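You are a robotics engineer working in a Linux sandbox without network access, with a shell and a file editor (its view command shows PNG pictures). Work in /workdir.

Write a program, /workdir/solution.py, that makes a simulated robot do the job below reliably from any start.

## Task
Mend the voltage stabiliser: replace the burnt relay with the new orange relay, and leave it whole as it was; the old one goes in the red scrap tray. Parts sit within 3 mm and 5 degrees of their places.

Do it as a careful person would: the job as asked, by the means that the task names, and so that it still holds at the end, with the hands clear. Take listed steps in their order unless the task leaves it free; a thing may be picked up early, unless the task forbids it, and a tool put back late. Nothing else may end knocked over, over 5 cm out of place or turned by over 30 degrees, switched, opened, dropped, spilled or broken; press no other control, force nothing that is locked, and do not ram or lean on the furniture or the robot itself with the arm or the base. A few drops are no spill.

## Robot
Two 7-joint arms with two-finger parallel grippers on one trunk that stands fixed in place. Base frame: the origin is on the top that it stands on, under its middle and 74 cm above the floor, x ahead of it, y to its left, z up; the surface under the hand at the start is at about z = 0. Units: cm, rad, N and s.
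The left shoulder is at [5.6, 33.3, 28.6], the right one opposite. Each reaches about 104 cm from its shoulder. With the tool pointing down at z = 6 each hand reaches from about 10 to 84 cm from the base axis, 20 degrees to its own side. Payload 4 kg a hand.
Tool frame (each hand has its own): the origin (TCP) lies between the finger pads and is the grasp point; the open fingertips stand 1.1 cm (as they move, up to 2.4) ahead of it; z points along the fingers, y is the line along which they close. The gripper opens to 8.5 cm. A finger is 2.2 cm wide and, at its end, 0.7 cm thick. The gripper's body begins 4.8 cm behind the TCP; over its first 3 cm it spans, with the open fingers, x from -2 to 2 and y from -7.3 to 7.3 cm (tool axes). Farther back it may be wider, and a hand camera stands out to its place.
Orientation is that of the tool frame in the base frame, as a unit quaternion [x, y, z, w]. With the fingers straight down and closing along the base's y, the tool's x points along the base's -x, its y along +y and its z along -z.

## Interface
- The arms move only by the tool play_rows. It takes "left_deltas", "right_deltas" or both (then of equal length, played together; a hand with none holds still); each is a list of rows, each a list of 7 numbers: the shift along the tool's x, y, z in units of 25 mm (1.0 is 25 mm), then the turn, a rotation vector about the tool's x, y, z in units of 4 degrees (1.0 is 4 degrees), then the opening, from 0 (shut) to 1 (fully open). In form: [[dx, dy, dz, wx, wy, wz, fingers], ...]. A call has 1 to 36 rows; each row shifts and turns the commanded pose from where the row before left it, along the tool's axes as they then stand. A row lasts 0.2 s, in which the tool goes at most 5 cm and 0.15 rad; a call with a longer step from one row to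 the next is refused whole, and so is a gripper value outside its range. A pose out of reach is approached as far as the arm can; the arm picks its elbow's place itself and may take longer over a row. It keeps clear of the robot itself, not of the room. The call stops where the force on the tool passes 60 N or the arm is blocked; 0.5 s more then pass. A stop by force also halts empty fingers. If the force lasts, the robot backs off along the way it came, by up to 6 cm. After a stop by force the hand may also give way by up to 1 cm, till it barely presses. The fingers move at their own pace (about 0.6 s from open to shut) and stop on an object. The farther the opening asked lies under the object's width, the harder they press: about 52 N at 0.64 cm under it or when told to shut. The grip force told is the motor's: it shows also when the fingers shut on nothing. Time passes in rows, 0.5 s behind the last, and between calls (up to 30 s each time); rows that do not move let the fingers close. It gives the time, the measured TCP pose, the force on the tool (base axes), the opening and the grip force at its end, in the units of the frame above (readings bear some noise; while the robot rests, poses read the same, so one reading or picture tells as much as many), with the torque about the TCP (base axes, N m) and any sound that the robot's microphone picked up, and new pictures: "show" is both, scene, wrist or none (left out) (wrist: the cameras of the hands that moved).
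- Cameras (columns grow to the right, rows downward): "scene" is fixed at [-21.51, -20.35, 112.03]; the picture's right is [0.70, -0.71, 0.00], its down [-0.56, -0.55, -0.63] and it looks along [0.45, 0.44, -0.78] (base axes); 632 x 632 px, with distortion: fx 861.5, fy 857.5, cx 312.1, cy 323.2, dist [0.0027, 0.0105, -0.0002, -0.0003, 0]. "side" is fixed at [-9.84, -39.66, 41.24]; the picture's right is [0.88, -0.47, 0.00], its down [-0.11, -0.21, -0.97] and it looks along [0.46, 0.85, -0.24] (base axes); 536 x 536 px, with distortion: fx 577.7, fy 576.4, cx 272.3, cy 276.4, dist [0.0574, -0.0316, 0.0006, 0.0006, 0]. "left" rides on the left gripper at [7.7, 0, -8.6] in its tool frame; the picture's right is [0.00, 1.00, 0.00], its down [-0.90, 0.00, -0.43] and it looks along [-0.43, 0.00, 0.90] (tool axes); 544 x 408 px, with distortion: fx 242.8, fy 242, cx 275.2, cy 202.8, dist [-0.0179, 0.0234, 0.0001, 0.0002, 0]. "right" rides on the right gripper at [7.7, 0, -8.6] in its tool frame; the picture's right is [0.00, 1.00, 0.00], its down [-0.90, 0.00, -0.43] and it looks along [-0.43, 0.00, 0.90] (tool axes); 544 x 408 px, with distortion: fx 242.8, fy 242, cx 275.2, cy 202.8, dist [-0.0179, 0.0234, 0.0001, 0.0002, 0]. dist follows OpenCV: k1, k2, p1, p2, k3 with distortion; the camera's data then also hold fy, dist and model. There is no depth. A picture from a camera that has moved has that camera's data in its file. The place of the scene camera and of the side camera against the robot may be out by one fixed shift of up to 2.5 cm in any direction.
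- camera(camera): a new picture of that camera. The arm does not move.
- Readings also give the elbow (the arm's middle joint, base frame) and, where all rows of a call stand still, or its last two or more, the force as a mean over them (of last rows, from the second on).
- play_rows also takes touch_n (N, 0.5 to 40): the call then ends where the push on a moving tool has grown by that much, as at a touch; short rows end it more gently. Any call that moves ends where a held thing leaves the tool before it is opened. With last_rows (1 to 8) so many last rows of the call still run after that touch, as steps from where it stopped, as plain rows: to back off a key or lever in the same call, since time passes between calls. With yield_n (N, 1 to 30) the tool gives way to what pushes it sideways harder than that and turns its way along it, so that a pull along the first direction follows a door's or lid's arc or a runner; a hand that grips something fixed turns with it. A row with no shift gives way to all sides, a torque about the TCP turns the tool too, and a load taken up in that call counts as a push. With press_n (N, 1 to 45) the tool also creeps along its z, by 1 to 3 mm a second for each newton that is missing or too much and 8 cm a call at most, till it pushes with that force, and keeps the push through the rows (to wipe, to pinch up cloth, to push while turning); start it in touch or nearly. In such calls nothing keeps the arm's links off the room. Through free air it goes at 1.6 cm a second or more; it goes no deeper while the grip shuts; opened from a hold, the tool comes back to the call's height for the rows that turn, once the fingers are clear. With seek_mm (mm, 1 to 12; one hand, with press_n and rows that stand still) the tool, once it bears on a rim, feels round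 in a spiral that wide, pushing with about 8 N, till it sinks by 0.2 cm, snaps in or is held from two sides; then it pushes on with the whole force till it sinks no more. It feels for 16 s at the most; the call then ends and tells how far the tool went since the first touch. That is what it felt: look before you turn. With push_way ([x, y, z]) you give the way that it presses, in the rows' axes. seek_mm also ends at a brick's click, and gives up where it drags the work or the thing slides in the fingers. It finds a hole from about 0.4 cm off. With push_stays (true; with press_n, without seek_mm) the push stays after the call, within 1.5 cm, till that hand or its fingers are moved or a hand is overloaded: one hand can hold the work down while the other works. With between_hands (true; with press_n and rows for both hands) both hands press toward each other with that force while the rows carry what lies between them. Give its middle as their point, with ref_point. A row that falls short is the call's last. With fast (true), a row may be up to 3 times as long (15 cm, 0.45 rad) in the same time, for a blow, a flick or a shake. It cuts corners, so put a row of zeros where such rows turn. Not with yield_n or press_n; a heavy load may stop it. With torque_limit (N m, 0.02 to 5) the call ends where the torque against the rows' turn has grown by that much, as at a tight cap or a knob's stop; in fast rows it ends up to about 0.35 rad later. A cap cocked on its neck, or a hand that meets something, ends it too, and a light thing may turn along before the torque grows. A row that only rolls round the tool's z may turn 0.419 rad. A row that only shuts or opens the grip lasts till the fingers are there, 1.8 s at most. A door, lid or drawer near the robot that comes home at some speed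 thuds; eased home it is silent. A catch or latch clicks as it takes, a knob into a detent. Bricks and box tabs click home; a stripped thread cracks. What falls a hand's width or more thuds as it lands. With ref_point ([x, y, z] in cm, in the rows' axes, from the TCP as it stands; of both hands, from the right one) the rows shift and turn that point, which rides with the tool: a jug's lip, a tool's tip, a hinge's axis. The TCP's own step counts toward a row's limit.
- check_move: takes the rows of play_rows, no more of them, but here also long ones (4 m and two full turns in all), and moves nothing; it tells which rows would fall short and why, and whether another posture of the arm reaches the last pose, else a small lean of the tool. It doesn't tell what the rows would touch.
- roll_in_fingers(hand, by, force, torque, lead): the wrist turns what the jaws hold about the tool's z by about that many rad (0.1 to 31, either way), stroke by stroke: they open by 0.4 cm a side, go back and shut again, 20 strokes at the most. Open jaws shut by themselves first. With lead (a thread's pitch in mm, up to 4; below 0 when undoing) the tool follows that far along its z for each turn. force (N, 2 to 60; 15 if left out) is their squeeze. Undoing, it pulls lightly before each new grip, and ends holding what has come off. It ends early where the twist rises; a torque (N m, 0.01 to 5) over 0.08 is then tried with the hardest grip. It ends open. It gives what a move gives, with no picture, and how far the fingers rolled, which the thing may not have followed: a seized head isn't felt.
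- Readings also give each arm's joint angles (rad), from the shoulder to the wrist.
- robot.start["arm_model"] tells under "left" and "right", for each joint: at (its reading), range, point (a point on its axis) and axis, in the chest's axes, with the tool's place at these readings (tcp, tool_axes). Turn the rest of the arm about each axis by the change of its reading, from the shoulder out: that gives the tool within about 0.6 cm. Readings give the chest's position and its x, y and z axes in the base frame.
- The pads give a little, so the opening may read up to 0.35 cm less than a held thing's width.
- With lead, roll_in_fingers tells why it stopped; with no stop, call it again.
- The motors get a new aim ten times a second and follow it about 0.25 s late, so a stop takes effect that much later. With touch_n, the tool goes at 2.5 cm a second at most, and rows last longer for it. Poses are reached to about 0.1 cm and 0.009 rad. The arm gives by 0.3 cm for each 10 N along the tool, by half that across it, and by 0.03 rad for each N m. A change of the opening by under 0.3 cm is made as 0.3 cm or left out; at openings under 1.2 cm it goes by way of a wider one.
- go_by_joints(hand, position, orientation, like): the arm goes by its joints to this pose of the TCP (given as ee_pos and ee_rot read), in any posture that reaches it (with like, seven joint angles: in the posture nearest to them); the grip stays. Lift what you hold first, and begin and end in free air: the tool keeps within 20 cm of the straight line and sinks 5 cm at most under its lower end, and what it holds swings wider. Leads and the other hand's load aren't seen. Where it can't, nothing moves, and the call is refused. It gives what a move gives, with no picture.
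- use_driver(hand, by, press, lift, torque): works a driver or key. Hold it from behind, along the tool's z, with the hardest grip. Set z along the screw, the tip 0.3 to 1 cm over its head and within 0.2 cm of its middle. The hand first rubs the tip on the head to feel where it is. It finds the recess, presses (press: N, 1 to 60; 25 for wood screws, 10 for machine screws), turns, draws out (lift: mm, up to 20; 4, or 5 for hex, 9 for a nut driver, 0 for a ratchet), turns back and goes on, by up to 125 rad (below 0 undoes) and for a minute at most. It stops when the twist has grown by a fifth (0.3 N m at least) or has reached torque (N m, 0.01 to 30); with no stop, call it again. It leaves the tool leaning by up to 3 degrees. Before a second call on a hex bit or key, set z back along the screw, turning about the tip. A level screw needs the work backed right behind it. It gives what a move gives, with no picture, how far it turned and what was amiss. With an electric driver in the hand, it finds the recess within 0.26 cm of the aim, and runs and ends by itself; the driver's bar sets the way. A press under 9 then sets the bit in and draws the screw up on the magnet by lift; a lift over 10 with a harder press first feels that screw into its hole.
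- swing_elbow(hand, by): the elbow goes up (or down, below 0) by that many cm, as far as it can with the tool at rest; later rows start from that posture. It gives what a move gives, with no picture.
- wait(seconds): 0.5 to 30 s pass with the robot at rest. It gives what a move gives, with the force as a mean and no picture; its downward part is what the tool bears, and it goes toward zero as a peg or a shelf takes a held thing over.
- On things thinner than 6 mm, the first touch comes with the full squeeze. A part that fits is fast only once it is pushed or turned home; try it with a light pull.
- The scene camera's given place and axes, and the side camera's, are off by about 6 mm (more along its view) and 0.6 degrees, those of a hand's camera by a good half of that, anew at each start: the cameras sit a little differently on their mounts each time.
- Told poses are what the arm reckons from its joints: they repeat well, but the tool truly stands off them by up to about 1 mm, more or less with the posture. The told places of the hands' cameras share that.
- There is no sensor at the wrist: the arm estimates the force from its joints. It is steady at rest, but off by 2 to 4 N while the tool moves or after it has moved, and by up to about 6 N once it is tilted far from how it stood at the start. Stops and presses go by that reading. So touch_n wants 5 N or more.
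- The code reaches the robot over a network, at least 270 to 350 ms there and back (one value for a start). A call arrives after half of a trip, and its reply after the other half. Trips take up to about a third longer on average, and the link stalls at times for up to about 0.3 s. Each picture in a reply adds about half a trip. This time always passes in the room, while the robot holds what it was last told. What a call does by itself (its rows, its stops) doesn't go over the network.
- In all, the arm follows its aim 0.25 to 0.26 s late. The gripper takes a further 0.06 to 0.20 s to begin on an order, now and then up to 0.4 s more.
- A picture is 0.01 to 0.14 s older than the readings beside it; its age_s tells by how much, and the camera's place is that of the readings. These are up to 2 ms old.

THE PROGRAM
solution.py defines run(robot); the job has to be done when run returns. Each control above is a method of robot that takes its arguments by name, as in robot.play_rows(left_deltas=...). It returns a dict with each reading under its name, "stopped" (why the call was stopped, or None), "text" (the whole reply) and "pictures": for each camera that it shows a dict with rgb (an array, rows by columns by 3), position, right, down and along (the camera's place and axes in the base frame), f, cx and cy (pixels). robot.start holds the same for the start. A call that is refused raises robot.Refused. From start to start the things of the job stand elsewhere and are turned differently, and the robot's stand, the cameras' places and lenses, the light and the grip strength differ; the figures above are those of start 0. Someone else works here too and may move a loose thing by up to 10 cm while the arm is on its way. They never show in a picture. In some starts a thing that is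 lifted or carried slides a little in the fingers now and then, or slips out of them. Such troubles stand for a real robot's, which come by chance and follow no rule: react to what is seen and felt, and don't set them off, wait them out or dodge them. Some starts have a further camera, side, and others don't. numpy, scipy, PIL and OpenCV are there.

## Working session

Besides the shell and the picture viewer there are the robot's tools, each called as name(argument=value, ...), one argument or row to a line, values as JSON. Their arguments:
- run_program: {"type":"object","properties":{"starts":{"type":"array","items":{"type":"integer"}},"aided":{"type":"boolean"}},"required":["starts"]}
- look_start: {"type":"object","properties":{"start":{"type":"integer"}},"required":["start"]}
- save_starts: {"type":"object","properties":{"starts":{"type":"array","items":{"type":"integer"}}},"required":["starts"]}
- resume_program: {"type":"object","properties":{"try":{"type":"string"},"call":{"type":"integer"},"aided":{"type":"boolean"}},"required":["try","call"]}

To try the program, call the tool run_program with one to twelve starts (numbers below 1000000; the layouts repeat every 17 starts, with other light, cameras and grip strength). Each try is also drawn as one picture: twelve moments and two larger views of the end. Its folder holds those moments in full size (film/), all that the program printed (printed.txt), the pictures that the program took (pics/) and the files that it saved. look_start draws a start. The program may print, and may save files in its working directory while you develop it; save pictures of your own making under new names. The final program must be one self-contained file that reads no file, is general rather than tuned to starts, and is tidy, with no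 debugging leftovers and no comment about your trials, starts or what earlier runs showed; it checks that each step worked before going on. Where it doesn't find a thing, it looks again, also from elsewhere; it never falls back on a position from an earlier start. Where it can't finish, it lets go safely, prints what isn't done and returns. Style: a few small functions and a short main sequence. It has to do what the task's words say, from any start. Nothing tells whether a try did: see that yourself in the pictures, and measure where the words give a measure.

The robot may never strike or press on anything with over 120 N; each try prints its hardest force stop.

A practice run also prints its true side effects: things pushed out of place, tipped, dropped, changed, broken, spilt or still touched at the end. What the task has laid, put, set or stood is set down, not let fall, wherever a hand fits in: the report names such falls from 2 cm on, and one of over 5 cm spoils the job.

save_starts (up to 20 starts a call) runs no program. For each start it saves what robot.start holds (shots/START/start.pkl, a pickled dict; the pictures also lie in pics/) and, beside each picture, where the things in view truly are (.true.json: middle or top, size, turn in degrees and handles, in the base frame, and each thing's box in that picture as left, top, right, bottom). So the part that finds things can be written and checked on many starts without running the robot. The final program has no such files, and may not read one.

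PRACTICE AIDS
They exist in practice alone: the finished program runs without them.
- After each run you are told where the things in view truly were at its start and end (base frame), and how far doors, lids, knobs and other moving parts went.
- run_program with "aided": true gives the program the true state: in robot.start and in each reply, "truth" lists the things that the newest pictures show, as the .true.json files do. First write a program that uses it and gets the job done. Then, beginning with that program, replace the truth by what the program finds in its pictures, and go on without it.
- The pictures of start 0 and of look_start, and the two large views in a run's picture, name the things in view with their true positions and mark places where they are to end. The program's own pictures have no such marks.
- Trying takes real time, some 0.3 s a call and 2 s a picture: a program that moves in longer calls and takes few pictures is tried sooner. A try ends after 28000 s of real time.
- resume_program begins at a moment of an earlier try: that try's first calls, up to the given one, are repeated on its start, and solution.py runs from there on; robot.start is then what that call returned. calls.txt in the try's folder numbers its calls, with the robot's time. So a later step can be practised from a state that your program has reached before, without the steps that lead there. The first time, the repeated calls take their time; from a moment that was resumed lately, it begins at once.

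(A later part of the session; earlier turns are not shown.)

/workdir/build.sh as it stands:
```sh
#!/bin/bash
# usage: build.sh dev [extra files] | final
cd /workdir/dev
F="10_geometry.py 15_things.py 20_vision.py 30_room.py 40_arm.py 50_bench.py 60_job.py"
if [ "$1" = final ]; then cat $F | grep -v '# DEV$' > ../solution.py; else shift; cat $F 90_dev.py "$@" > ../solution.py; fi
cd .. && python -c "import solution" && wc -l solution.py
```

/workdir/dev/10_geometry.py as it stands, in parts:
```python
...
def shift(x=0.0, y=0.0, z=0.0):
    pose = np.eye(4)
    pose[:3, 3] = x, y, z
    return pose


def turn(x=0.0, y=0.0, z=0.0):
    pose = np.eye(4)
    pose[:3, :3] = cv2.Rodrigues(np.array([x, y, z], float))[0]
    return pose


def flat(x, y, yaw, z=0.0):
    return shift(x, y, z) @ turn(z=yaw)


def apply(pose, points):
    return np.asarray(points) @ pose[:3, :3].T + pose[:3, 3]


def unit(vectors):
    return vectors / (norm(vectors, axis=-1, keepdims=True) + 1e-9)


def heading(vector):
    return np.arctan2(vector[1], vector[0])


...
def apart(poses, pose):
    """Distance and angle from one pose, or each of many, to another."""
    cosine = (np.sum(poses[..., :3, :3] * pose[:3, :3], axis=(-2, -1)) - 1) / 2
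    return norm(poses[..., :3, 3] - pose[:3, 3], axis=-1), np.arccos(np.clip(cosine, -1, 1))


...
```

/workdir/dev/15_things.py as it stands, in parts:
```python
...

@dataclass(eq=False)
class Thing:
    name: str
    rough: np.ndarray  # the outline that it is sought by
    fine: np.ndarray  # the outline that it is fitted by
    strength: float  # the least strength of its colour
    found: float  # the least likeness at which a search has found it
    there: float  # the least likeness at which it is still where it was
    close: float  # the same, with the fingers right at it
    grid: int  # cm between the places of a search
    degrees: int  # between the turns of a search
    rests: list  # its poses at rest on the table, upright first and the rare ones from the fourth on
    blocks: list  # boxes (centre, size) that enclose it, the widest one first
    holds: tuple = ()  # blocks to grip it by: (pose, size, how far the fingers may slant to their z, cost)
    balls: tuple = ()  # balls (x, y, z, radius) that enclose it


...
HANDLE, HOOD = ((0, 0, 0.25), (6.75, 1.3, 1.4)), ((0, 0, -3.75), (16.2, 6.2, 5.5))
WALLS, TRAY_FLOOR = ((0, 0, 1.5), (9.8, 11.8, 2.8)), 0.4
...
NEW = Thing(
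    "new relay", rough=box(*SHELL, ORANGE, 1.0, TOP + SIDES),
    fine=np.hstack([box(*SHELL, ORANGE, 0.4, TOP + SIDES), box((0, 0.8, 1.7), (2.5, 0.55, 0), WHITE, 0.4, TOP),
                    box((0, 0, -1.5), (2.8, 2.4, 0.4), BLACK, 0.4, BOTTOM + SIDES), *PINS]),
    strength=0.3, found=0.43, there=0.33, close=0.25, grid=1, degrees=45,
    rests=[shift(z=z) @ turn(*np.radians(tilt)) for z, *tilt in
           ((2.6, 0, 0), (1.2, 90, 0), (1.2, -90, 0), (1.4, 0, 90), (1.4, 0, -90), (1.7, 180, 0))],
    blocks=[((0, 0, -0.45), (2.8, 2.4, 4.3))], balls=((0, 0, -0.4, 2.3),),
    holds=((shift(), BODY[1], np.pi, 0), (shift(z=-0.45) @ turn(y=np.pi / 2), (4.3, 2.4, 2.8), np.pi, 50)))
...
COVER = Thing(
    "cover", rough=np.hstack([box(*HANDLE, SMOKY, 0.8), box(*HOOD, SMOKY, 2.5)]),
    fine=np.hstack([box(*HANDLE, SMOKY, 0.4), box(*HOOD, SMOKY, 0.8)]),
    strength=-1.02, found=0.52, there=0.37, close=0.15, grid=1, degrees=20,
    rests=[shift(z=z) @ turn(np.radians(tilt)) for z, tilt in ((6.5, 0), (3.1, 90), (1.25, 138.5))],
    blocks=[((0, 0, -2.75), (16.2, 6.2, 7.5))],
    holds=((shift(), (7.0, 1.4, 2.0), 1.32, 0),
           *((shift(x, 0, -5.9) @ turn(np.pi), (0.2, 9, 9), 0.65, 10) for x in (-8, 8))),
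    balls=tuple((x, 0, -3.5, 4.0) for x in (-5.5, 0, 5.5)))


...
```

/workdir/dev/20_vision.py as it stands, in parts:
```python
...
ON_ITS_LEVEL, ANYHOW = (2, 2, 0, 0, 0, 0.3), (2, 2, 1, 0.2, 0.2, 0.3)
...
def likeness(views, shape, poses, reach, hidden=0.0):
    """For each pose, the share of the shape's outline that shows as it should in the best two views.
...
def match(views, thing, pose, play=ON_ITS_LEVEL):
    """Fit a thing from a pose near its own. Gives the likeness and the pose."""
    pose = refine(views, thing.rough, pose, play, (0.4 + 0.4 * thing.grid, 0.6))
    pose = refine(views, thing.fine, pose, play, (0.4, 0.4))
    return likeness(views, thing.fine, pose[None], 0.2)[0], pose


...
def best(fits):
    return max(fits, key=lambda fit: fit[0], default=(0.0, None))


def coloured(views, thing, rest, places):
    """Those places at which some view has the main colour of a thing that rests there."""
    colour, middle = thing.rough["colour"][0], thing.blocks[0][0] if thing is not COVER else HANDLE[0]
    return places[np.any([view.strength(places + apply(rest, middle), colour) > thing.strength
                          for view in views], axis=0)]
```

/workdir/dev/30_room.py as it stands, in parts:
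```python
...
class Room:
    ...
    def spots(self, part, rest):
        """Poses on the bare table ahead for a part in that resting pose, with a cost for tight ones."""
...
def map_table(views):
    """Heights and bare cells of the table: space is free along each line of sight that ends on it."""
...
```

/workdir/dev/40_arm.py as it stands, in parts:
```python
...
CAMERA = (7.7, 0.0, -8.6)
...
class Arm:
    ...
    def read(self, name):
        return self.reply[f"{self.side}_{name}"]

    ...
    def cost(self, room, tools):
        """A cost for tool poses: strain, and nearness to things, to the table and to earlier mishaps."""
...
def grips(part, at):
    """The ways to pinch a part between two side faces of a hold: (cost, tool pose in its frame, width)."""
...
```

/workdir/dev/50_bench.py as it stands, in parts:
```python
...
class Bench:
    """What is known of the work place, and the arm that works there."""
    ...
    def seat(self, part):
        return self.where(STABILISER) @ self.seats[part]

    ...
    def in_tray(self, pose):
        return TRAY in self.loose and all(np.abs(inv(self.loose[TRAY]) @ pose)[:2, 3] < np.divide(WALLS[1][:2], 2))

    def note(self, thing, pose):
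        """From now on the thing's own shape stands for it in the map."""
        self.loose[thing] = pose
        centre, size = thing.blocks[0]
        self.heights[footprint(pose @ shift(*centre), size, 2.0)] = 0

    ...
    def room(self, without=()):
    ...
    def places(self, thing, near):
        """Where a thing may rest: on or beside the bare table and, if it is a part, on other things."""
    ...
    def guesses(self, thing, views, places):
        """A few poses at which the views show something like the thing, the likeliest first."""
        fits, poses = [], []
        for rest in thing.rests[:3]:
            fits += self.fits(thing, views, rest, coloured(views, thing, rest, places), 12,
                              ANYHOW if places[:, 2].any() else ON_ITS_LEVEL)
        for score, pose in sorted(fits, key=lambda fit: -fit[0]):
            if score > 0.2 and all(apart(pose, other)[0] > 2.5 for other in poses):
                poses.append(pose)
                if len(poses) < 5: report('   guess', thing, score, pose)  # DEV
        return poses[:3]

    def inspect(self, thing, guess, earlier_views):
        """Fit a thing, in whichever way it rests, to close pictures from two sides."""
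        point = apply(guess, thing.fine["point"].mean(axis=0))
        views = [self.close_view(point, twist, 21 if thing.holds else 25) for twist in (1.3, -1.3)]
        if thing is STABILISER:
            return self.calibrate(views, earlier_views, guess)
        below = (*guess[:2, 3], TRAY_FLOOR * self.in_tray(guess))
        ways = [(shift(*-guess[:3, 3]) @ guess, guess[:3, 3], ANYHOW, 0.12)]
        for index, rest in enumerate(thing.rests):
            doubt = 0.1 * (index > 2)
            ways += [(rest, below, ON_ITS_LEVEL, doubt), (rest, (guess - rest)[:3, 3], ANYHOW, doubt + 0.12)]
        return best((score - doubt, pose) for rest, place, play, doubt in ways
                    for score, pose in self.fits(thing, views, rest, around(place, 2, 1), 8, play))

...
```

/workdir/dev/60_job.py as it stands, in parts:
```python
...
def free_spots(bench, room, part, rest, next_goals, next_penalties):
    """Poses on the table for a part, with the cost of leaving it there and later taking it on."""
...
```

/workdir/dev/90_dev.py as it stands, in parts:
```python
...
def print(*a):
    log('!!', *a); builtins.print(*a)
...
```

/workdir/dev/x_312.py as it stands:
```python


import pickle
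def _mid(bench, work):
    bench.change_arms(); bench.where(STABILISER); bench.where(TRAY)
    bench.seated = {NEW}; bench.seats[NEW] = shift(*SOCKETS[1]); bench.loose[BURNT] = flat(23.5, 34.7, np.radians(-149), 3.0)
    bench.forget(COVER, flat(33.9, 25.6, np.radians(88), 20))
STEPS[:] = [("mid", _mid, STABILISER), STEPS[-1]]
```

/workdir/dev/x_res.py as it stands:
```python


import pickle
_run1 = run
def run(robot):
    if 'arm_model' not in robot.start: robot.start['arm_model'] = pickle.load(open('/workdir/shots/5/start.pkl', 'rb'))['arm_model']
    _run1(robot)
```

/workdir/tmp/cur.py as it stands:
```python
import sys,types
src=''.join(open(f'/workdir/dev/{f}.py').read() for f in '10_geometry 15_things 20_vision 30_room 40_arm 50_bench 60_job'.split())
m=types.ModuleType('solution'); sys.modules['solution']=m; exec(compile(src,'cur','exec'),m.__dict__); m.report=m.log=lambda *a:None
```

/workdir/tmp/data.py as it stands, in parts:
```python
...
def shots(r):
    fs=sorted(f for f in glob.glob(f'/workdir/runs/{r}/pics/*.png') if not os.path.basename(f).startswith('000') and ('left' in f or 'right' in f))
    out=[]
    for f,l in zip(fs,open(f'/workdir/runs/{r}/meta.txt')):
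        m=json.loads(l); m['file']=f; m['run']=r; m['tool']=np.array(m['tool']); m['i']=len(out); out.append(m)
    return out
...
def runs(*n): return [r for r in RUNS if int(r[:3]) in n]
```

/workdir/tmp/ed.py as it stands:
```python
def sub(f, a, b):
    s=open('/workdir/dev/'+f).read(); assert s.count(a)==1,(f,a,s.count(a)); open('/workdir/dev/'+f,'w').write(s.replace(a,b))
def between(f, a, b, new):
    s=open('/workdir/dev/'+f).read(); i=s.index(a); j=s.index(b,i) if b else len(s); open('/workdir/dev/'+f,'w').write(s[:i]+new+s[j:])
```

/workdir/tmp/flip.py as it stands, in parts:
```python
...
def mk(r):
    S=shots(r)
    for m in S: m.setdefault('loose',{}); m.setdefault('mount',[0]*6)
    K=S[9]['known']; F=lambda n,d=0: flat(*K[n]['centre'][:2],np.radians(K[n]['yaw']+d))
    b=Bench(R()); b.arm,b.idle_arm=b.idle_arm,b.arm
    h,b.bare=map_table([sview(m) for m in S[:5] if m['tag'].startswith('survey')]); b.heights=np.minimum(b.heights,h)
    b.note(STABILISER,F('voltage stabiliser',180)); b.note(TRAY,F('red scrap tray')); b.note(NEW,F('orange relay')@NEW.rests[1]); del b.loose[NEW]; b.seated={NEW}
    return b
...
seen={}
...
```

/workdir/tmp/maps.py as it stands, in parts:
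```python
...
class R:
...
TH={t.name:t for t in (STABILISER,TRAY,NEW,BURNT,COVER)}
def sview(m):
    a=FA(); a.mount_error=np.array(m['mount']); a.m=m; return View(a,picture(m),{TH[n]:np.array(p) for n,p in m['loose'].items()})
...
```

View /workdir/tmp/m.png

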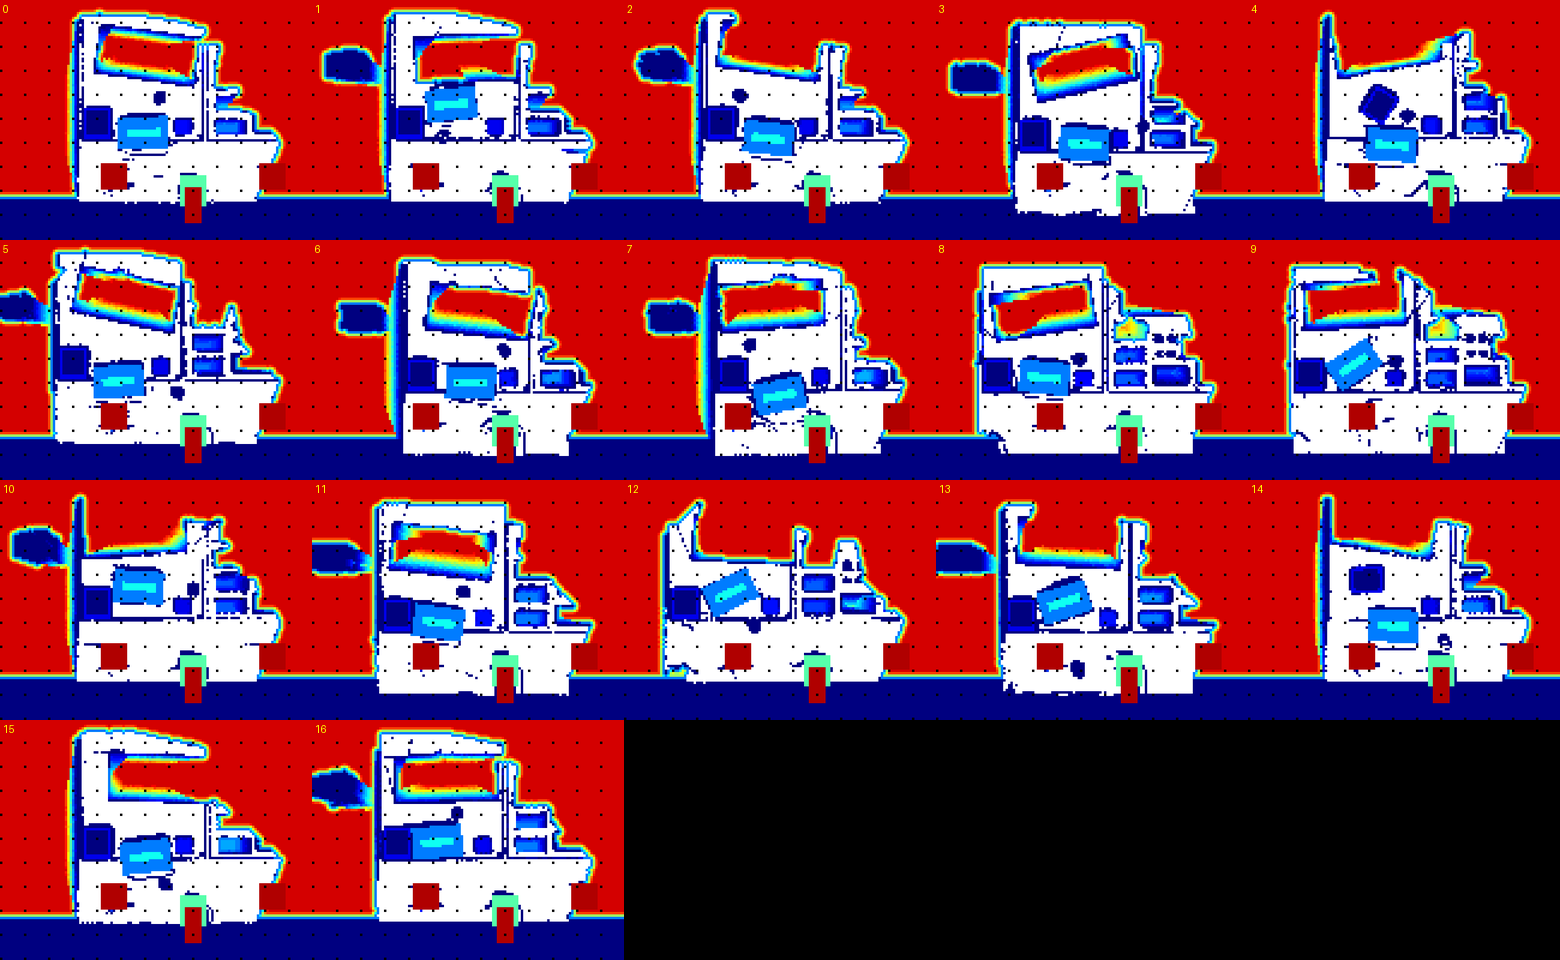

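```bash
cd /workdir && PYTHONPATH=tmp python - <<'E'
from ed import *
sub('15_things.py','''    rests: list  # its poses at rest on the table, upright first and the rare ones from the fourth on
''','''    rests: list  # its poses at rest on the table, upright first
''')
sub('15_things.py','''    holds: tuple = ()  # blocks''','''    usual: int = 1  # how many of the rests a search begins with
    holds: tuple = ()  # blocks''')
sub('15_things.py','''@dataclass(eq=False)
''','''def rests(*ways):
    """Poses from heights and degrees of tilt about x and y."""
    return [shift(z=height) @ turn(*np.radians(tilt)) for height, *tilt in ways]


@dataclass(eq=False)
''')
sub('15_things.py','''    rests=[shift(z=z) @ turn(*np.radians(tilt)) for z, *tilt in
           ((2.6, 0, 0), (1.2, 90, 0), (1.2, -90, 0), (1.4, 0, 90), (1.4, 0, -90), (1.7, 180, 0))],
''','''    rests=rests((2.6, 0, 0), (1.2, 90, 0), (1.2, -90, 0), (1.4, 0, 90), (1.4, 0, -90), (1.7, 180, 0)), usual=3,
''')
sub('15_things.py','''    rests=[shift(z=z) @ turn(np.radians(tilt)) for z, tilt in ((6.5, 0), (3.1, 90), (1.25, 138.5))],
''','''    rests=rests((6.5, 0, 0), (3.1, 90, 0), (1.25, 138.5, 0), (8.1, 0, 90), (8.1, 0, -90)), usual=4,
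''')
sub('15_things.py','''0.65, 10) for x in (-8, 8))),
''','''0.65, 10) for x in (-8, 8)),
           *((shift(0, y, -6.1) @ turn(np.pi), (9, 0.2, 9), 0.8, 25) for y in (-3, 3))),
''')
sub('50_bench.py','thing.rests[:3]','thing.rests[:thing.usual]')
sub('50_bench.py','0.1 * (index > 2)','0.1 * (index >= thing.usual)')
E
cd tmp && cat > flip2.py <<'E'
from flip import *
def two(r):
    b=mk(r); a=b.arm; room=b.room(); rng=np.random.default_rng(0)
    up=free_spots(b,room,COVER,COVER.rests[0],b.seat(COVER)[None],0.0)
    ly=[free_spots(b,room,COVER,rest,*up) for rest in COVER.rests if abs(rest[2,2])<.5]
    goals,pen=map(np.concatenate,zip(up,*ly)); pen-=pen.min(); out=''
    for k in (1,2):
        G,P=room.spots(COVER,COVER.rests[0]); G=G[apart(G,b.seat(COVER))[0]<26]; res=[]
        GR=list(grips(COVER,COVER.rests[k])); on=[]
        for c,grip,w in GR: t=pen+a.cost(room,goals@grip); on.append((c+t.min(),round(goals[t.argmin()][2,3])))
        for g in G[rng.integers(len(G),size=40)]:
            at=g@inv(COVER.rests[0])@shift(y=-2.7)@COVER.rests[k]
            t=a.cost(room,np.array([at@x[1] for x in GR]))+[o[0] for o in on]; res.append((t.min(),on[t.argmin()][1]))
        res=np.array(res); out+=f" | rest{k} pct {np.percentile(res[:,0],[50,90,100]).round()} via {dict(zip(*[x.tolist() for x in np.unique(res[:,1].astype(int),return_counts=True)]))}"
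    return f"L{int(r[9:])%17} {[len(l[0]) for l in ly]} {[round(l[1].min(initial=250)) for l in ly]}"+out
if __name__=='__main__':
    with Pool(2) as P:
        for o in P.imap(two,[seen[k] for k in sorted(seen)]): print(o)
E
time python flip2.py
```

```text
L0 [259, 1932, 1932] [35, 25, 25] | rest1 pct [ 64. 508. 859.] via {3: 19, 6: 19, 8: 2} | rest2 pct [31. 36. 46.] via {8: 40}
L1 [321, 1842, 1842] [36, 27, 27] | rest1 pct [  20.  382. 1737.] via {3: 1, 6: 25, 8: 14} | rest2 pct [ 35.  51. 817.] via {8: 40}
L2 [467, 2333, 2333] [34, 24, 24] | rest1 pct [ 34. 218. 687.] via {3: 13, 6: 19, 8: 8} | rest2 pct [30. 36. 74.] via {8: 40}
L3 [228, 1396, 1396] [33, 25, 25] | rest1 pct [ 34. 264. 613.] via {3: 18, 6: 17, 8: 5} | rest2 pct [30. 31. 36.] via {8: 40}
L4 [608, 2612, 2612] [33, 26, 26] | rest1 pct [ 15.  51. 253.] via {3: 4, 6: 31, 8: 5} | rest2 pct [31. 36. 51.] via {8: 40}
L5 [360, 2358, 2358] [44, 26, 26] | rest1 pct [ 79. 422. 731.] via {3: 22, 6: 17, 8: 1} | rest2 pct [31. 34. 78.] via {8: 40}
L6 [17, 828, 828] [66, 27, 27] | rest1 pct [ 207.  593. 1221.] via {3: 28, 6: 10, 8: 2} | rest2 pct [32. 37. 72.] via {8: 40}
L7 [564, 1907, 1907] [32, 25, 25] | rest1 pct [ 16.  46. 388.] via {3: 8, 6: 29, 8: 3} | rest2 pct [31. 34. 80.] via {8: 40}
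L8 [17, 842, 842] [54, 32, 32] | rest1 pct [  63.  492. 1843.] via {3: 12, 6: 23, 8: 5} | rest2 pct [38. 67. 90.] via {8: 40}
L9 [17, 1004, 1004] [52, 31, 31] | rest1 pct [  77.  641. 1154.] via {3: 15, 6: 21, 8: 4} | rest2 pct [42. 52. 71.] via {8: 40}
L10 [401, 1944, 1944] [34, 27, 27] | rest1 pct [ 22. 156. 342.] via {3: 2, 6: 25, 8: 13} | rest2 pct [ 34.  67. 732.] via {3: 8, 8: 32}
L11 [4, 825, 825] [72, 29, 29] | rest1 pct [347. 591. 835.] via {3: 27, 6: 9, 8: 4} | rest2 pct [32. 41. 51.] via {8: 40}
L12 [631, 2579, 2579] [37, 27, 27] | rest1 pct [  48.  514. 1245.] via {3: 10, 6: 24, 8: 6} | rest2 pct [44. 60. 92.] via {3: 7, 8: 33}
L13 [41, 1062, 1062] [55, 28, 28] | rest1 pct [ 46. 328. 860.] via {3: 8, 6: 29, 8: 3} | rest2 pct [34. 50. 84.] via {8: 40}
L14 [459, 2047, 2047] [33, 25, 25] | rest1 pct [  24.   99. 1104.] via {3: 8, 6: 26, 8: 6} | rest2 pct [31. 35. 43.] via {8: 40}
L15 [392, 2542, 2542] [34, 25, 25] | rest1 pct [ 56. 375. 664.] via {3: 14, 6: 17, 8: 9} | rest2 pct [30. 33. 42.] via {8: 40}
L16 [485, 2298, 2298] [36, 27, 27] | rest1 pct [  45.  269. 1814.] via {3: 3, 6: 23, 8: 14} | rest2 pct [ 33.  81. 237.] via {8: 40}
real	1m12.993s
user	2m13.216s
sys	0m1.082s
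```

```bash
cd /workdir && PYTHONPATH=tmp python - <<'E'
from ed import *
sub('15_things.py','''    holds=((shift(), (7.0, 1.4, 2.0), 1.32, 0),
           *((shift(x, 0, -5.9) @ turn(np.pi), (0.2, 9, 9), 0.65, 10) for x in (-8, 8)),
           *((shift(0, y, -6.1) @ turn(np.pi), (9, 0.2, 9), 0.8, 25) for y in (-3, 3))),
''','''    holds=((shift(), (7.0, 1.4, 2.0), 1.32, 0),  # the handle, then the end walls, long walls and corners
           *((shift(x, 0, -5.9) @ turn(np.pi), (0.2, 9, 9), 0.65, 10) for x in (-8, 8)),
           *((shift(0, y, -6.1) @ turn(np.pi), (9, 0.2, 9), 0.8, 10) for y in (-3, 3)),
           *((flat(7.2 * x, 2.6 * y, heading((x, y)), -3.75) @ turn(y=np.pi / 2), (5.5, 9, 9), 0.8, 10)
             for x, y in product((-1, 1), repeat=2))),
''')
E
cd tmp && time python flip2.py; cd .. && ./build.sh dev x_res.py x_312.py
```

```text
L0 [259, 1932, 1932] [35, 25, 25] | rest1 pct [32. 36. 59.] via {3: 2, 6: 13, 8: 25} | rest2 pct [31. 36. 46.] via {8: 40}
L1 [321, 1842, 1842] [36, 27, 27] | rest1 pct [20. 38. 46.] via {3: 3, 6: 24, 8: 13} | rest2 pct [29. 33. 47.] via {3: 1, 8: 39}
L2 [467, 2333, 2333] [34, 24, 24] | rest1 pct [31. 33. 35.] via {3: 1, 6: 15, 8: 24} | rest2 pct [28. 32. 36.] via {8: 40}
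L3 [228, 1396, 1396] [33, 25, 25] | rest1 pct [32. 33. 39.] via {3: 2, 6: 17, 8: 21} | rest2 pct [30. 31. 36.] via {8: 40}
L4 [608, 2612, 2612] [33, 26, 26] | rest1 pct [15. 32. 39.] via {3: 3, 6: 29, 8: 8} | rest2 pct [30. 33. 37.] via {8: 40}
L5 [360, 2358, 2358] [44, 26, 26] | rest1 pct [32. 34. 46.] via {6: 5, 8: 35} | rest2 pct [30. 34. 43.] via {8: 40}
L6 [17, 828, 828] [66, 27, 27] | rest1 pct [37. 42. 55.] via {6: 3, 8: 37} | rest2 pct [32. 37. 57.] via {8: 40}
L7 [564, 1907, 1907] [32, 25, 25] | rest1 pct [16. 32. 37.] via {3: 4, 6: 27, 8: 9} | rest2 pct [28. 31. 35.] via {8: 40}
L8 [17, 842, 842] [54, 32, 32] | rest1 pct [38. 41. 51.] via {6: 19, 8: 21} | rest2 pct [38. 49. 69.] via {8: 40}
L9 [17, 1004, 1004] [52, 31, 31] | rest1 pct [43. 58. 79.] via {3: 2, 6: 15, 8: 23} | rest2 pct [42. 52. 63.] via {8: 40}
L10 [401, 1944, 1944] [34, 27, 27] | rest1 pct [22. 36. 43.] via {3: 1, 6: 23, 8: 16} | rest2 pct [30. 32. 38.] via {8: 40}
L11 [4, 825, 825] [72, 29, 29] | rest1 pct [38. 50. 59.] via {6: 4, 8: 36} | rest2 pct [32. 41. 42.] via {8: 40}
L12 [631, 2579, 2579] [37, 27, 27] | rest1 pct [35. 43. 52.] via {3: 7, 6: 15, 8: 18} | rest2 pct [35. 46. 77.] via {3: 6, 8: 34}
L13 [41, 1062, 1062] [55, 28, 28] | rest1 pct [36. 42. 64.] via {6: 17, 8: 23} | rest2 pct [34. 45. 48.] via {8: 40}
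L14 [459, 2047, 2047] [33, 25, 25] | rest1 pct [24. 34. 44.] via {3: 2, 6: 23, 8: 15} | rest2 pct [27. 31. 33.] via {8: 40}
L15 [392, 2542, 2542] [34, 25, 25] | rest1 pct [32. 35. 37.] via {6: 8, 8: 32} | rest2 pct [30. 32. 34.] via {8: 40}
L16 [485, 2298, 2298] [36, 27, 27] | rest1 pct [ 34.  42. 125.] via {6: 17, 8: 23} | rest2 pct [ 32.  42. 222.] via {8: 40}
1209 solution.py
real	1m44.227s
user	3m15.705s
sys	0m1.079s
```

resume_program(
  try="058_start312",
  call=190,
  aided=true,
)

```text
start 312: the program ran to its end; ended at 2499 s after 667 calls; force stops 0; side effects: none; picture: runs/060_start312/film.png
truly, at the start (base frame, cm): voltage stabiliser middle [20.0, 14.4, 3.9], turned -92.0 degrees; orange relay middle [20.1, 19.4, 9.1], turned 88.0 degrees; orange relay middle [19.8, 9.4, 9.1], turned 88.0 degrees; orange relay middle [33.2, 1.0, 1.2], turned -55.0 degrees; clear cover middle [20.0, 14.4, 10.8], turned -92.0 degrees; burnt relay middle [20.0, 14.4, 9.1], turned 88.0 degrees; red scrap tray top [23.3, 35.0, 0.4], turned 90.0 degrees; leaflet middle [49.4, 11.2, 13.3], turned -96.0 degrees; yellow banana plug middle [35.7, 53.2, 0.6], turned 90.0 degrees; yellow banana plug middle [35.7, 58.4, 0.6], turned 90.0 degrees; relay block middle [21.8, -1.0, 0.8], turned -90.0 degrees; black banana plug middle [35.7, 65.2, 0.6], turned 90.0 degrees; yellow banana lead middle [23.4, 55.8, 0.3]; orange pack cover middle [41.3, -20.5, 6.6], turned -90.0 degrees; red scrap tray middle [23.3, 35.0, 1.5], turned -90.0 degrees; black banana plug middle [35.7, 70.4, 0.6], turned 90.0 degrees
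truly, at the end (base frame, cm): voltage stabiliser middle [19.9, 14.4, 3.9], turned -92.0 degrees; orange relay middle [20.1, 19.4, 9.1], turned 88.0 degrees; orange relay middle [19.8, 9.4, 9.1], turned 88.0 degrees; orange relay middle [19.9, 14.4, 9.1], turned 88.0 degrees; clear cover middle [28.0, 33.9, 4.6], turned -89.0 degrees; burnt relay middle [24.2, 34.0, 1.6], turned -133.0 degrees; red scrap tray top [23.2, 35.2, 0.4], turned 91.0 degrees; red scrap tray middle [23.2, 35.2, 1.5], turned -89.0 degrees; yellow banana plug middle [35.7, 53.2, 0.6], turned 90.0 degrees; yellow banana lead middle [23.4, 55.8, 0.3]; yellow banana plug middle [35.7, 58.4, 0.6], turned 90.0 degrees; black banana plug middle [35.7, 65.2, 0.6], turned 90.0 degrees; teal cell middle [26.6, -50.8, 3.8], turned -60.0 degrees; blue spacer middle [32.3, -37.5, 1.5], turned 90.0 degrees; teal cell middle [22.0, -50.8, 3.8], turned 160.0 degrees; black banana lead middle [23.4, 67.8, 0.3]
Trouble: the cover is not where it was.
Trouble: the cover was not found.
Trouble: the cover was not found.
Trouble: the cover was not found.
Trouble: the cover was not found.
Trouble: the cover was not found.
Trouble: the cover was not found.
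Trouble: the cover was not found.
Trouble: the cover was not found.
Trouble: the cover was not found.
Trouble: the cover was not found.
Trouble: the cover was not found.
Trouble: the cover was not found.
Trouble: the cover was not found.
Trouble: the cover was not found.
Trouble: the cover was not found.
Trouble: the cover was not found.
Trouble: the cover was not found.
Trouble: the cover was not found.
Trouble: the cover was not found.
Not done: put the cover back.
```

```bash
cd /workdir && cp old/final_058.py solution.py; sed -n '/== fit/,$p' runs/060*/log.txt | grep -v guess | cut -c1-150 | head -50
```

```text
== fit cover t 612.5 cpu 48
inspect #13 cover 0.26 [27.17 21.89  1.25] err [  0.05 -11.75  -1.53] yaw 7.3 tilt 138/159
inspect #15 cover 0.55 [25.06 32.51  1.65] err [-5.62 -1.42 -1.13] yaw 180.0 tilt 138/159
inspect #17 cover 0.22 [29.37 16.11 11.84] err [ -1.69 -17.36   8.59] yaw 172.7 tilt 125/159
   grip? 125.5 [20.13  0.34  6.68 -1.89  0.  ] [30.   2.   8.1] [39.17 -0.78 15.3   2.35 -1.57]
check #18 cover 0.2 [25.24 32.4   1.65] err [-5.41 -1.9  -1.13] yaw -168.2 tilt 138/158
!! Trouble: the cover is not where it was.
inspect #23 cover 0.45 [23.68 32.52  1.65] err [-6.1  -1.41 -0.93] yaw 179.9 tilt 138/180
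inspect #25 cover 0.35 [27.87 25.81  8.1 ] err [-2.14 -6.29  3.5 ] yaw 47.3 tilt 90/180
inspect #27 cover 0.33 [31.29 33.02  4.98] err [ 0.6  -0.67  0.49] yaw 174.0 tilt 92/180
!! Trouble: the cover was not found.
inspect #32 cover 0.35 [24.8  35.18  5.62] err [-0.52  1.3   1.34] yaw -1.0 tilt 97/180
inspect #34 cover 0.31 [26.07 31.57  1.65] err [-0.15 -2.24 -0.93] yaw 2.0 tilt 138/180
inspect #36 cover 0.3 [21.41 30.08  1.25] err [-6.66 -2.03 -1.33] yaw 91.3 tilt 138/180
!! Trouble: the cover was not found.
inspect #43 cover 0.34 [0.16 2.56 1.25] err [-27.83 -33.13  -1.33] yaw -90.8 tilt 138/180
inspect #45 cover 0.34 [28.97 34.17  1.65] err [-0.79 -0.07 -0.93] yaw -170.2 tilt 138/180
inspect #47 cover 0.32 [-1.68  2.07  8.1 ] err [-26.98 -31.87   3.5 ] yaw -91.7 tilt 90/180
!! Trouble: the cover was not found.
inspect #52 cover 0.27 [22.34 19.7  11.57] err [ -3.02 -14.3    7.51] yaw -2.8 tilt 102/180
inspect #54 cover 0.14 [17.98 40.47  1.25] err [-8.24  6.81 -1.33] yaw 7.0 tilt 138/180
inspect #56 cover 0.27 [40.27 26.34  1.25] err [10.5  -7.33 -1.33] yaw 171.5 tilt 138/180
!! Trouble: the cover was not found.
inspect #61 cover 0.28 [23.36 25.5   1.25] err [-4.61 -6.61 -1.33] yaw 88.0 tilt 138/180
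inspect #63 cover 0.35 [26.88 42.96  3.1 ] err [-1.11  6.36 -1.5 ] yaw -90.8 tilt 90/180
inspect #65 cover 0.19 [27.16 20.59  1.25] err [  0.93 -13.09  -1.33] yaw 6.0 tilt 138/180
!! Trouble: the cover was not found.
inspect #72 cover 0.27 [30.43 31.74  3.1 ] err [-0.22 -1.65 -1.5 ] yaw 168.2 tilt 90/180
inspect #74 cover 0.31 [30.27 31.97  4.52] err [ 0.03 -1.96  1.44] yaw 179.7 tilt 124/180
inspect #76 cover 0.45 [43.38 22.79  3.1 ] err [ 17.98 -11.81  -1.5 ] yaw -16.0 tilt 90/180
!! Trouble: the cover was not found.
inspect #81 cover 0.35 [24.6  37.59  3.5 ] err [-0.7   3.75 -1.1 ] yaw 0.2 tilt 90/180
inspect #83 cover 0.35 [25.83 31.06  8.5 ] err [-2.57 -5.51  3.9 ] yaw 170.5 tilt 90/180
inspect #85 cover 0.25 [28.4  24.96 13.6 ] err [-1.67 -7.22  9.11] yaw -69.9 tilt 92/180
!! Trouble: the cover was not found.
inspect #90 cover 0.33 [24.59 29.61  3.5 ] err [-0.71 -4.35 -1.1 ] yaw -2.3 tilt 90/180
inspect #92 cover 0.34 [26.46 30.85  8.1 ] err [ 1.16 -3.16  3.5 ] yaw -93.3 tilt 90/180
inspect #94 cover 0.44 [27.8  36.62  3.5 ] err [-2.9   2.76 -1.1 ] yaw 178.2 tilt 90/180
!! Trouble: the cover was not found.
inspect #101 cover 0.3 [ 22.17 -13.77   1.25] err [ -5.83 -49.46  -1.33] yaw -90.8 tilt 138/180
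inspect #103 cover 0.36 [-0.47  3.    1.25] err [-28.46 -32.69  -1.33] yaw -90.7 tilt 138/180
inspect #105 cover 0.33 [-9.34  2.72  8.1 ] err [-34.9  -32.33   3.5 ] yaw -116.2 tilt 90/180
!! Trouble: the cover was not found.
inspect #110 cover 0.23 [24.4  22.43 10.92] err [-3.57 -9.64  8.3 ] yaw 91.0 tilt 137/180
inspect #112 cover 0.32 [25.06 37.39  8.5 ] err [-0.32  4.13  3.9 ] yaw -77.2 tilt 90/180
inspect #114 cover 0.47 [29.66 37.08  1.25] err [-0.13  3.16 -1.33] yaw 179.8 tilt 138/180
!! Trouble: the cover was not found.
inspect #119 cover 0.18 [22.53 16.72 11.62] err [ -2.78 -17.01   6.79] yaw 3.9 tilt 85/180
inspect #121 cover 0.31 [24.74 33.89  5.01] err [-0.56  0.03  0.52] yaw -0.2 tilt 92/180
inspect #123 cover 0.32 [26.37 40.85  1.25] err [-1.65  8.74 -1.33] yaw 89.8 tilt 138/180
```

```bash
cd /workdir && cmp solution.py old/final_058.py && echo "solution.py = final_058" ; ls runs | tail -3; sed -n '/def places/,/def check/p' dev/50_bench.py
```

```text
solution.py = final_058
058_start312
059_start312
060_start312
    def places(self, thing, near):
        """Where a thing may rest: on or beside the bare table and, if it is a part, on other things."""
        heights, cells = self.room().heights, np.s_[::thing.grid, ::thing.grid]
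        if near is None:
            open_cells = ndimage.distance_transform_edt(~self.bare) < (5 if thing.holds else 12)
            return CELLS[cells][open_cells[cells]]
        close = norm(CELLS[..., :2] - near[:2, 3], axis=-1) < 18
        layers = [(heights < 8, 0.0)]
        if thing.holds:
            on_case = footprint(self.where(STABILISER) @ shift(*CASE[0]), CASE[1], 3)
            layers += [(heights < 8, 2.0), *((on_case, level) for level in (5.0, 7.4, 9.5, 11.5))]
        return np.vstack([CELLS[cells][(close & layer)[cells]] + (0, 0, level) for layer, level in layers])

    def vacant(self, thing, poses):
        """For each pose, whether a part can be there: outside the table, the case and the other parts."""
        if not thing.holds:
            return np.ones(len(poses), bool)
        work = self.where(STABILISER)
        outline = ball_places(inv(work) @ poses, thing.rough["point"][::5])
        sunk = (np.abs(outline - CASE[0]) < np.divide(CASE[1], 2) - 0.6).all(axis=2) | (outline[..., 2] < -0.6)
        filled = (SOCKETS[:, 0] != self.seats[NEW][0, 3]) | bool(self.seated - {COVER})
        taken = np.vstack([apply(work, SOCKETS[filled]), *self.false_leads,
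                           *(pose[:3, 3] for part, pose in self.loose.items() if part.holds)])
        return ~sunk.any(axis=1) & (norm(poses[:, None, :3, 3] - taken, axis=2) > 2.4).all(axis=1)

    def fits(self, thing, views, rest, places, tries, play):
        poses = placed(spun([rest], thing.degrees), places)
        fits = find(views, thing, poses[self.vacant(thing, poses)], tries, play)
        return [(score, pose) for score, pose in fits if self.vacant(thing, pose[None])[0]]

    def guesses(self, thing, views, places):
        """A few poses at which the views show something like the thing, the likeliest first."""
        fits, poses = [], []
        for rest in thing.rests[:thing.usual]:
            fits += self.fits(thing, views, rest, coloured(views, thing, rest, places), 12,
                              ANYHOW if places[:, 2].any() else ON_ITS_LEVEL)
        for score, pose in sorted(fits, key=lambda fit: -fit[0]):
            if score > 0.2 and all(apart(pose, other)[0] > 2.5 for other in poses):
                poses.append(pose)
                if len(poses) < 5: report('   guess', thing, score, pose)  # DEV
        return poses[:3]

    def inspect(self, thing, guess, earlier_views):
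        """Fit a thing, in whichever way it rests, to close pictures from two sides."""
        point = apply(guess, thing.fine["point"].mean(axis=0))
        views = [self.close_view(point, twist, 21 if thing.holds else 25) for twist in (1.3, -1.3)]
        if thing is STABILISER:
            return self.calibrate(views, earlier_views, guess)
        below = (*guess[:2, 3], TRAY_FLOOR * self.in_tray(guess))
        ways = [(shift(*-guess[:3, 3]) @ guess, guess[:3, 3], ANYHOW, 0.12)]
        for index, rest in enumerate(thing.rests):
            doubt = 0.1 * (index >= thing.usual)
            ways += [(rest, below, ON_ITS_LEVEL, doubt), (rest, (guess - rest)[:3, 3], ANYHOW, doubt + 0.12)]
        return best((score - doubt, pose) for rest, place, play, doubt in ways
                    for score, pose in self.fits(thing, views, rest, around(place, 2, 1), 8, play))

    def calibrate(self, views, earlier_views, guess):
        """Fit the stabiliser together with the camera's mount, from places all along its row of relays."""
        fits = []
        for along in np.arange(-6, 6.1, 0.5):
            self.arm.mount_error = np.zeros(6)
            pose = refine(views, STABILISER.rough, guess @ shift(along), WITH_MOUNT, (1.2, 0.6))
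            pose = refine(earlier_views + views, STABILISER.fine, pose, WITH_MOUNT, (0.4, 0.4))
            score, pose = best(match(views, STABILISER, way_round) for way_round in spun_in_place(pose, 180))
            doubt = 0.01 * beyond(np.abs(self.arm.mount_error / WITH_MOUNT[6:]), 2.0).sum()
            fits.append((score - doubt, pose, self.arm.mount_error))
        score, pose, self.arm.mount_error = best(fits)
        log('   mount', self.arm.mount_error[:3], np.degrees(self.arm.mount_error[3:]))  # DEV
        self.tried = fits  # DEV
        return score, pose

    def locate(self, thing):
        """Seek a thing about the place where it was lost, or else all over the table."""
        near = next(self.searches[thing]) if thing in self.searches else None
        if near is None:
            views = self.overview or self.survey()
        else:
            views = [self.close_view(np.array([*near[:2, 3], 7]), twist, 29) for twist in (-1.4, 0, 1.4)]
        fits = []
        for guess in self.guesses(thing, views, self.places(thing, near)):
            fits.append(self.inspect(thing, guess, views))
            report('inspect', thing, *fits[-1])  # DEV
            if fits[-1][0] > thing.found + 0.15:
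                break
            if fits[-1][0] < thing.found - 0.12:
                self.false_leads.append(guess[:3, 3])
        score, pose = best(fits)
        if score < thing.found:
            raise Lost(thing, None, "was not found")
        self.false_leads.clear()
        if thing is COVER and near is not None and pose[2, 2] > 0.9 and pose[:, 0] @ near[:, 0] < 0:
            pose = pose @ turn(z=np.pi)  # its two ends look alike
        self.note(thing, pose)

    def check(self, thing):
```

```bash
cd /workdir && PYTHONPATH=tmp python - <<'E'
from ed import *
sub('50_bench.py','''        below = (*guess[:2, 3], TRAY_FLOOR * self.in_tray(guess))
        ways = [(shift(*-guess[:3, 3]) @ guess, guess[:3, 3], ANYHOW, 0.12)]
''','''        if thing is COVER:
            guess = best_roll(views, guess)[1]
        below = (*guess[:2, 3], TRAY_FLOOR * self.in_tray(guess))
        ways = [(shift(*-guess[:3, 3]) @ guess, guess[:3, 3], ANYHOW, thing.doubt)]
''')
sub('50_bench.py','''            doubt = 0.1 * (index >= thing.usual)
            ways += [(rest, below, ON_ITS_LEVEL, doubt), (rest, (guess - rest)[:3, 3], ANYHOW, doubt + 0.12)]
''','''            rare = 0.1 * (index >= thing.usual)
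            ways += [(rest, below, ON_ITS_LEVEL, rare), (rest, (guess - rest)[:3, 3], ANYHOW, rare + thing.doubt)]
''')
sub('15_things.py','''    holds: tuple = ()  # blocks''','''    doubt: float = 0.12  # the likeness taken off a fit that does not rest squarely on the table
    holds: tuple = ()  # blocks''')
sub('15_things.py','strength=-1.02, found=0.52, there=0.37, close=0.15,','strength=-1.02, found=0.6, there=0.37, close=0.15, doubt=0.04,')
sub('20_vision.py','''def coloured(''','''def best_roll(views, pose):
    """Fit the cover from all rolls about the long axis of its hood, whose outline they hardly change."""
    middle = shift(*HOOD[0])
    return best(match(views, COVER, pose @ middle @ turn(roll) @ inv(middle), ANYHOW)
                for roll in np.radians(range(0, 360, 10)))


def coloured(''')
E
cd tmp && cat > loc.py <<'E'
import cur,time
from maps import *
from multiprocessing import Pool
def aim(ms):
    M=np.zeros((3,3)); r=np.zeros(3)
    for m in ms:
        T=m['tool']; o=apply(T,CAMERA); d=T[:3,:3]@unit(np.array([-.3,0,.95])); Q=np.eye(3)-np.outer(d,d); M+=Q; r+=Q@o
    return np.linalg.solve(M,r)
def groups(r):
    S=shots(r); G=[]; prev=None
    for m in S[9:]:
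        k='i' if 'inspect' in m['tag'] else 's' if 'locate' in m['tag'] else None
        if k=='s' and prev!='s': G.append(([],[]))
        if k and G: G[-1][k=='i'].append(m)
        prev=k
    import re
    cov={int(x) for x in re.findall(r'inspect #(\d+) cover',open(f'/workdir/runs/{r}/log.txt').read())}
    return [(r,s_,i) for s_,i in G if i and i[-1]['i'] in cov]
def one(job):
    r,s_,ins=job; S=shots(r); b=Bench(R()); b.arm,b.idle_arm=b.idle_arm,b.arm
    h,b.bare=map_table([sview(m) for m in S[:5] if m['tag'].startswith('survey')]); b.heights=np.minimum(b.heights,h)
    for n,p in s_[0]['loose'].items(): b.note(TH[n],np.array(p))
    b.seated={NEW}; K=ins[-1]['known']['clear cover']
    def e(P): return f"{norm(apply(P,(0,0,-2.7))-K['centre']):.1f}/{np.degrees(np.arccos(np.clip(P[2,2],-1,1))):.0f}" if P is not None else '-'
    views=[sview(m) for m in s_]; near=None if s_[0]['tag'].startswith('survey') else shift(*aim(s_))
    pairs=[ins[i:i+2] for i in range(0,len(ins)-1,2)]; out=f"{r[:3]} #{s_[0]['i']} {'S' if near is None else 'n'} t{K['tilt']}:"; t=time.time()
    for g in b.guesses(COVER,views,b.places(COVER,near)):
        pt=apply(g,COVER.fine['point'].mean(axis=0)); d,pr=min(((norm(aim(p)-pt),p) for p in pairs),key=lambda x:x[0])
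        out+=f" | g {likeness(views,COVER.fine,g[None],.2)[0]:.2f} {e(g)}"
        if d<6:
            it=iter([sview(m) for m in pr]); b.close_view=lambda *a: next(it); sc,P=b.inspect(COVER,g,views); out+=f" -> {sc:.2f} {e(P)}{'*' if sc>COVER.found else ''}"
    return out+f" ({time.time()-t:.0f}s)"
if __name__=='__main__':
    J=[j for r in runs(*map(int,sys.argv[1:])) for j in groups(r)[:14]]
    with Pool(2) as P:
        for o in P.imap(one,J): print(o,flush=True)
E
OMP_NUM_THREADS=1 timeout 560 python loc.py 59 60
```

```text
059 #9 n t159: | g 0.32 4.8/136 | g 0.32 5.6/11 | g 0.30 18.0/5 (9s)
059 #18 n t159: | g 0.35 7.7/93 | g 0.35 5.3/84 -> 0.33 9.1/142 | g 0.31 3.5/99 -> 0.40 4.9/134 (23s)
059 #27 n t159: | g 0.28 16.5/92 | g 0.28 16.5/89 | g 0.27 15.6/94 (8s)
059 #36 n t159: | g 0.31 17.0/4 | g 0.30 1.3/132 -> 0.56 0.4/160 | g 0.29 3.1/132 -> 0.56 0.4/160 (17s)
059 #45 n t159: | g 0.25 5.9/145 | g 0.23 3.2/82 -> 0.46 1.0/151 | g 0.23 13.1/88 (13s)
059 #54 n t159: | g 0.27 4.0/12 -> 0.49 0.6/150 | g 0.26 18.2/82 | g 0.24 16.9/89 (13s)
059 #63 n t159: | g 0.26 7.3/89 | g 0.25 19.1/86 | g 0.24 2.4/15 -> 0.51 0.5/150 (15s)
059 #72 n t159: | g 0.34 17.6/5 | g 0.28 8.0/91 | g 0.28 8.5/143 -> 0.28 6.8/0 (13s)
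059 #81 n t159: | g 0.32 11.7/79 -> 0.27 7.3/138 | g 0.29 19.6/92 | g 0.28 6.2/86 -> 0.32 2.4/138 (19s)
059 #90 S t159: | g 0.42 15.4/90 | g 0.39 13.0/90 | g 0.38 1.8/138 (25s)
059 #101 n t159: | g 0.24 21.9/82 | g 0.21 18.8/80 (3s)
059 #110 n t159: | g 0.29 10.2/134 -> 0.20 16.3/128 | g 0.29 21.0/98 | g 0.28 20.1/4 (9s)
059 #119 S t159: | g 0.40 7.0/138 | g 0.37 11.6/90 | g 0.37 15.0/138 -> 0.28 10.8/138 (55s)
059 #130 n t159: | g 0.25 3.5/134 -> 0.29 6.5/88 | g 0.23 16.5/9 | g 0.23 18.9/92 (14s)
060 #9 n t159: | g 0.30 6.1/87 | g 0.29 4.7/89 -> 0.41 6.1/61 | g 0.29 18.9/96 (13s)
060 #19 n t180: | g 0.31 18.4/4 | g 0.29 17.9/4 | g 0.27 19.2/4 (6s)
060 #28 n t180: | g 0.33 14.6/91 | g 0.33 11.6/75 | g 0.30 9.2/93 (5s)
060 #37 S t180: | g 0.38 16.0/90 | g 0.38 1.7/138 -> 0.27 1.1/157 | g 0.38 8.3/0 (34s)
060 #48 n t180: | g 0.26 22.8/82 | g 0.21 13.9/85 (5s)
060 #57 n t180: | g 0.26 11.3/82 | g 0.25 16.8/97 | g 0.25 6.9/102 (9s)
060 #66 S t180: | g 0.52 1.3/138 -> 0.37 2.4/119 | g 0.44 4.5/138 -> 0.28 5.5/109 | g 0.42 2.8/0 -> 0.31 4.0/90 (68s)
060 #77 n t180: | g 0.27 22.9/87 | g 0.24 12.0/153 | g 0.23 10.5/75 (11s)
060 #86 n t180: | g 0.35 10.6/83 | g 0.34 4.0/7 -> 0.41 3.0/100 | g 0.33 7.8/144 (12s)
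060 #95 S t180: | g 0.54 1.7/90 | g 0.40 5.6/138 | g 0.39 2.8/138 (31s)
060 #106 n t180: | g 0.24 22.2/78 (5s)
060 #115 n t180: | g 0.26 22.8/86 (5s)
060 #124 S t180: | g 0.51 1.4/138 -> 0.41 1.5/161 | g 0.49 11.7/138 | g 0.47 4.1/138 -> 0.24 4.5/101 (46s)
060 #135 n t180: | g 0.39 1.9/86 -> 0.45 6.0/131 | g 0.36 16.1/82 | g 0.35 11.2/82 (12s)
```

```bash
cd /workdir && for r in 059_start312 060_start312 038_start38 033_start38; do ls runs/$r/pics/*.png | xargs -n1 basename | head -7 | tr '\n' ' '; echo; ls runs/$r/pics/*.png | grep -v '/000_' | grep -cE 'left|right'; wc -l < runs/$r/meta.txt; done
```

```text
226_left.png 229_left.png 231_left.png 233_left.png 236_left.png 238_left.png 242_left.png 
196
195
227_left.png 230_left.png 232_left.png 234_left.png 236_left.png 239_left.png 243_left.png 
203
202
000_left.png 000_right.png 000_scene.png 000_side.png 005_left.png 007_left.png 010_left.png 
56
56
000_left.png 000_right.png 000_scene.png 000_side.png 004_left.png 006_left.png 009_left.png 
47
47xargs: basename: terminated by signal 13
xargs: basename: terminated by signal 13
xargs: basename: terminated by signal 13
xargs: basename: terminated by signal 13
```

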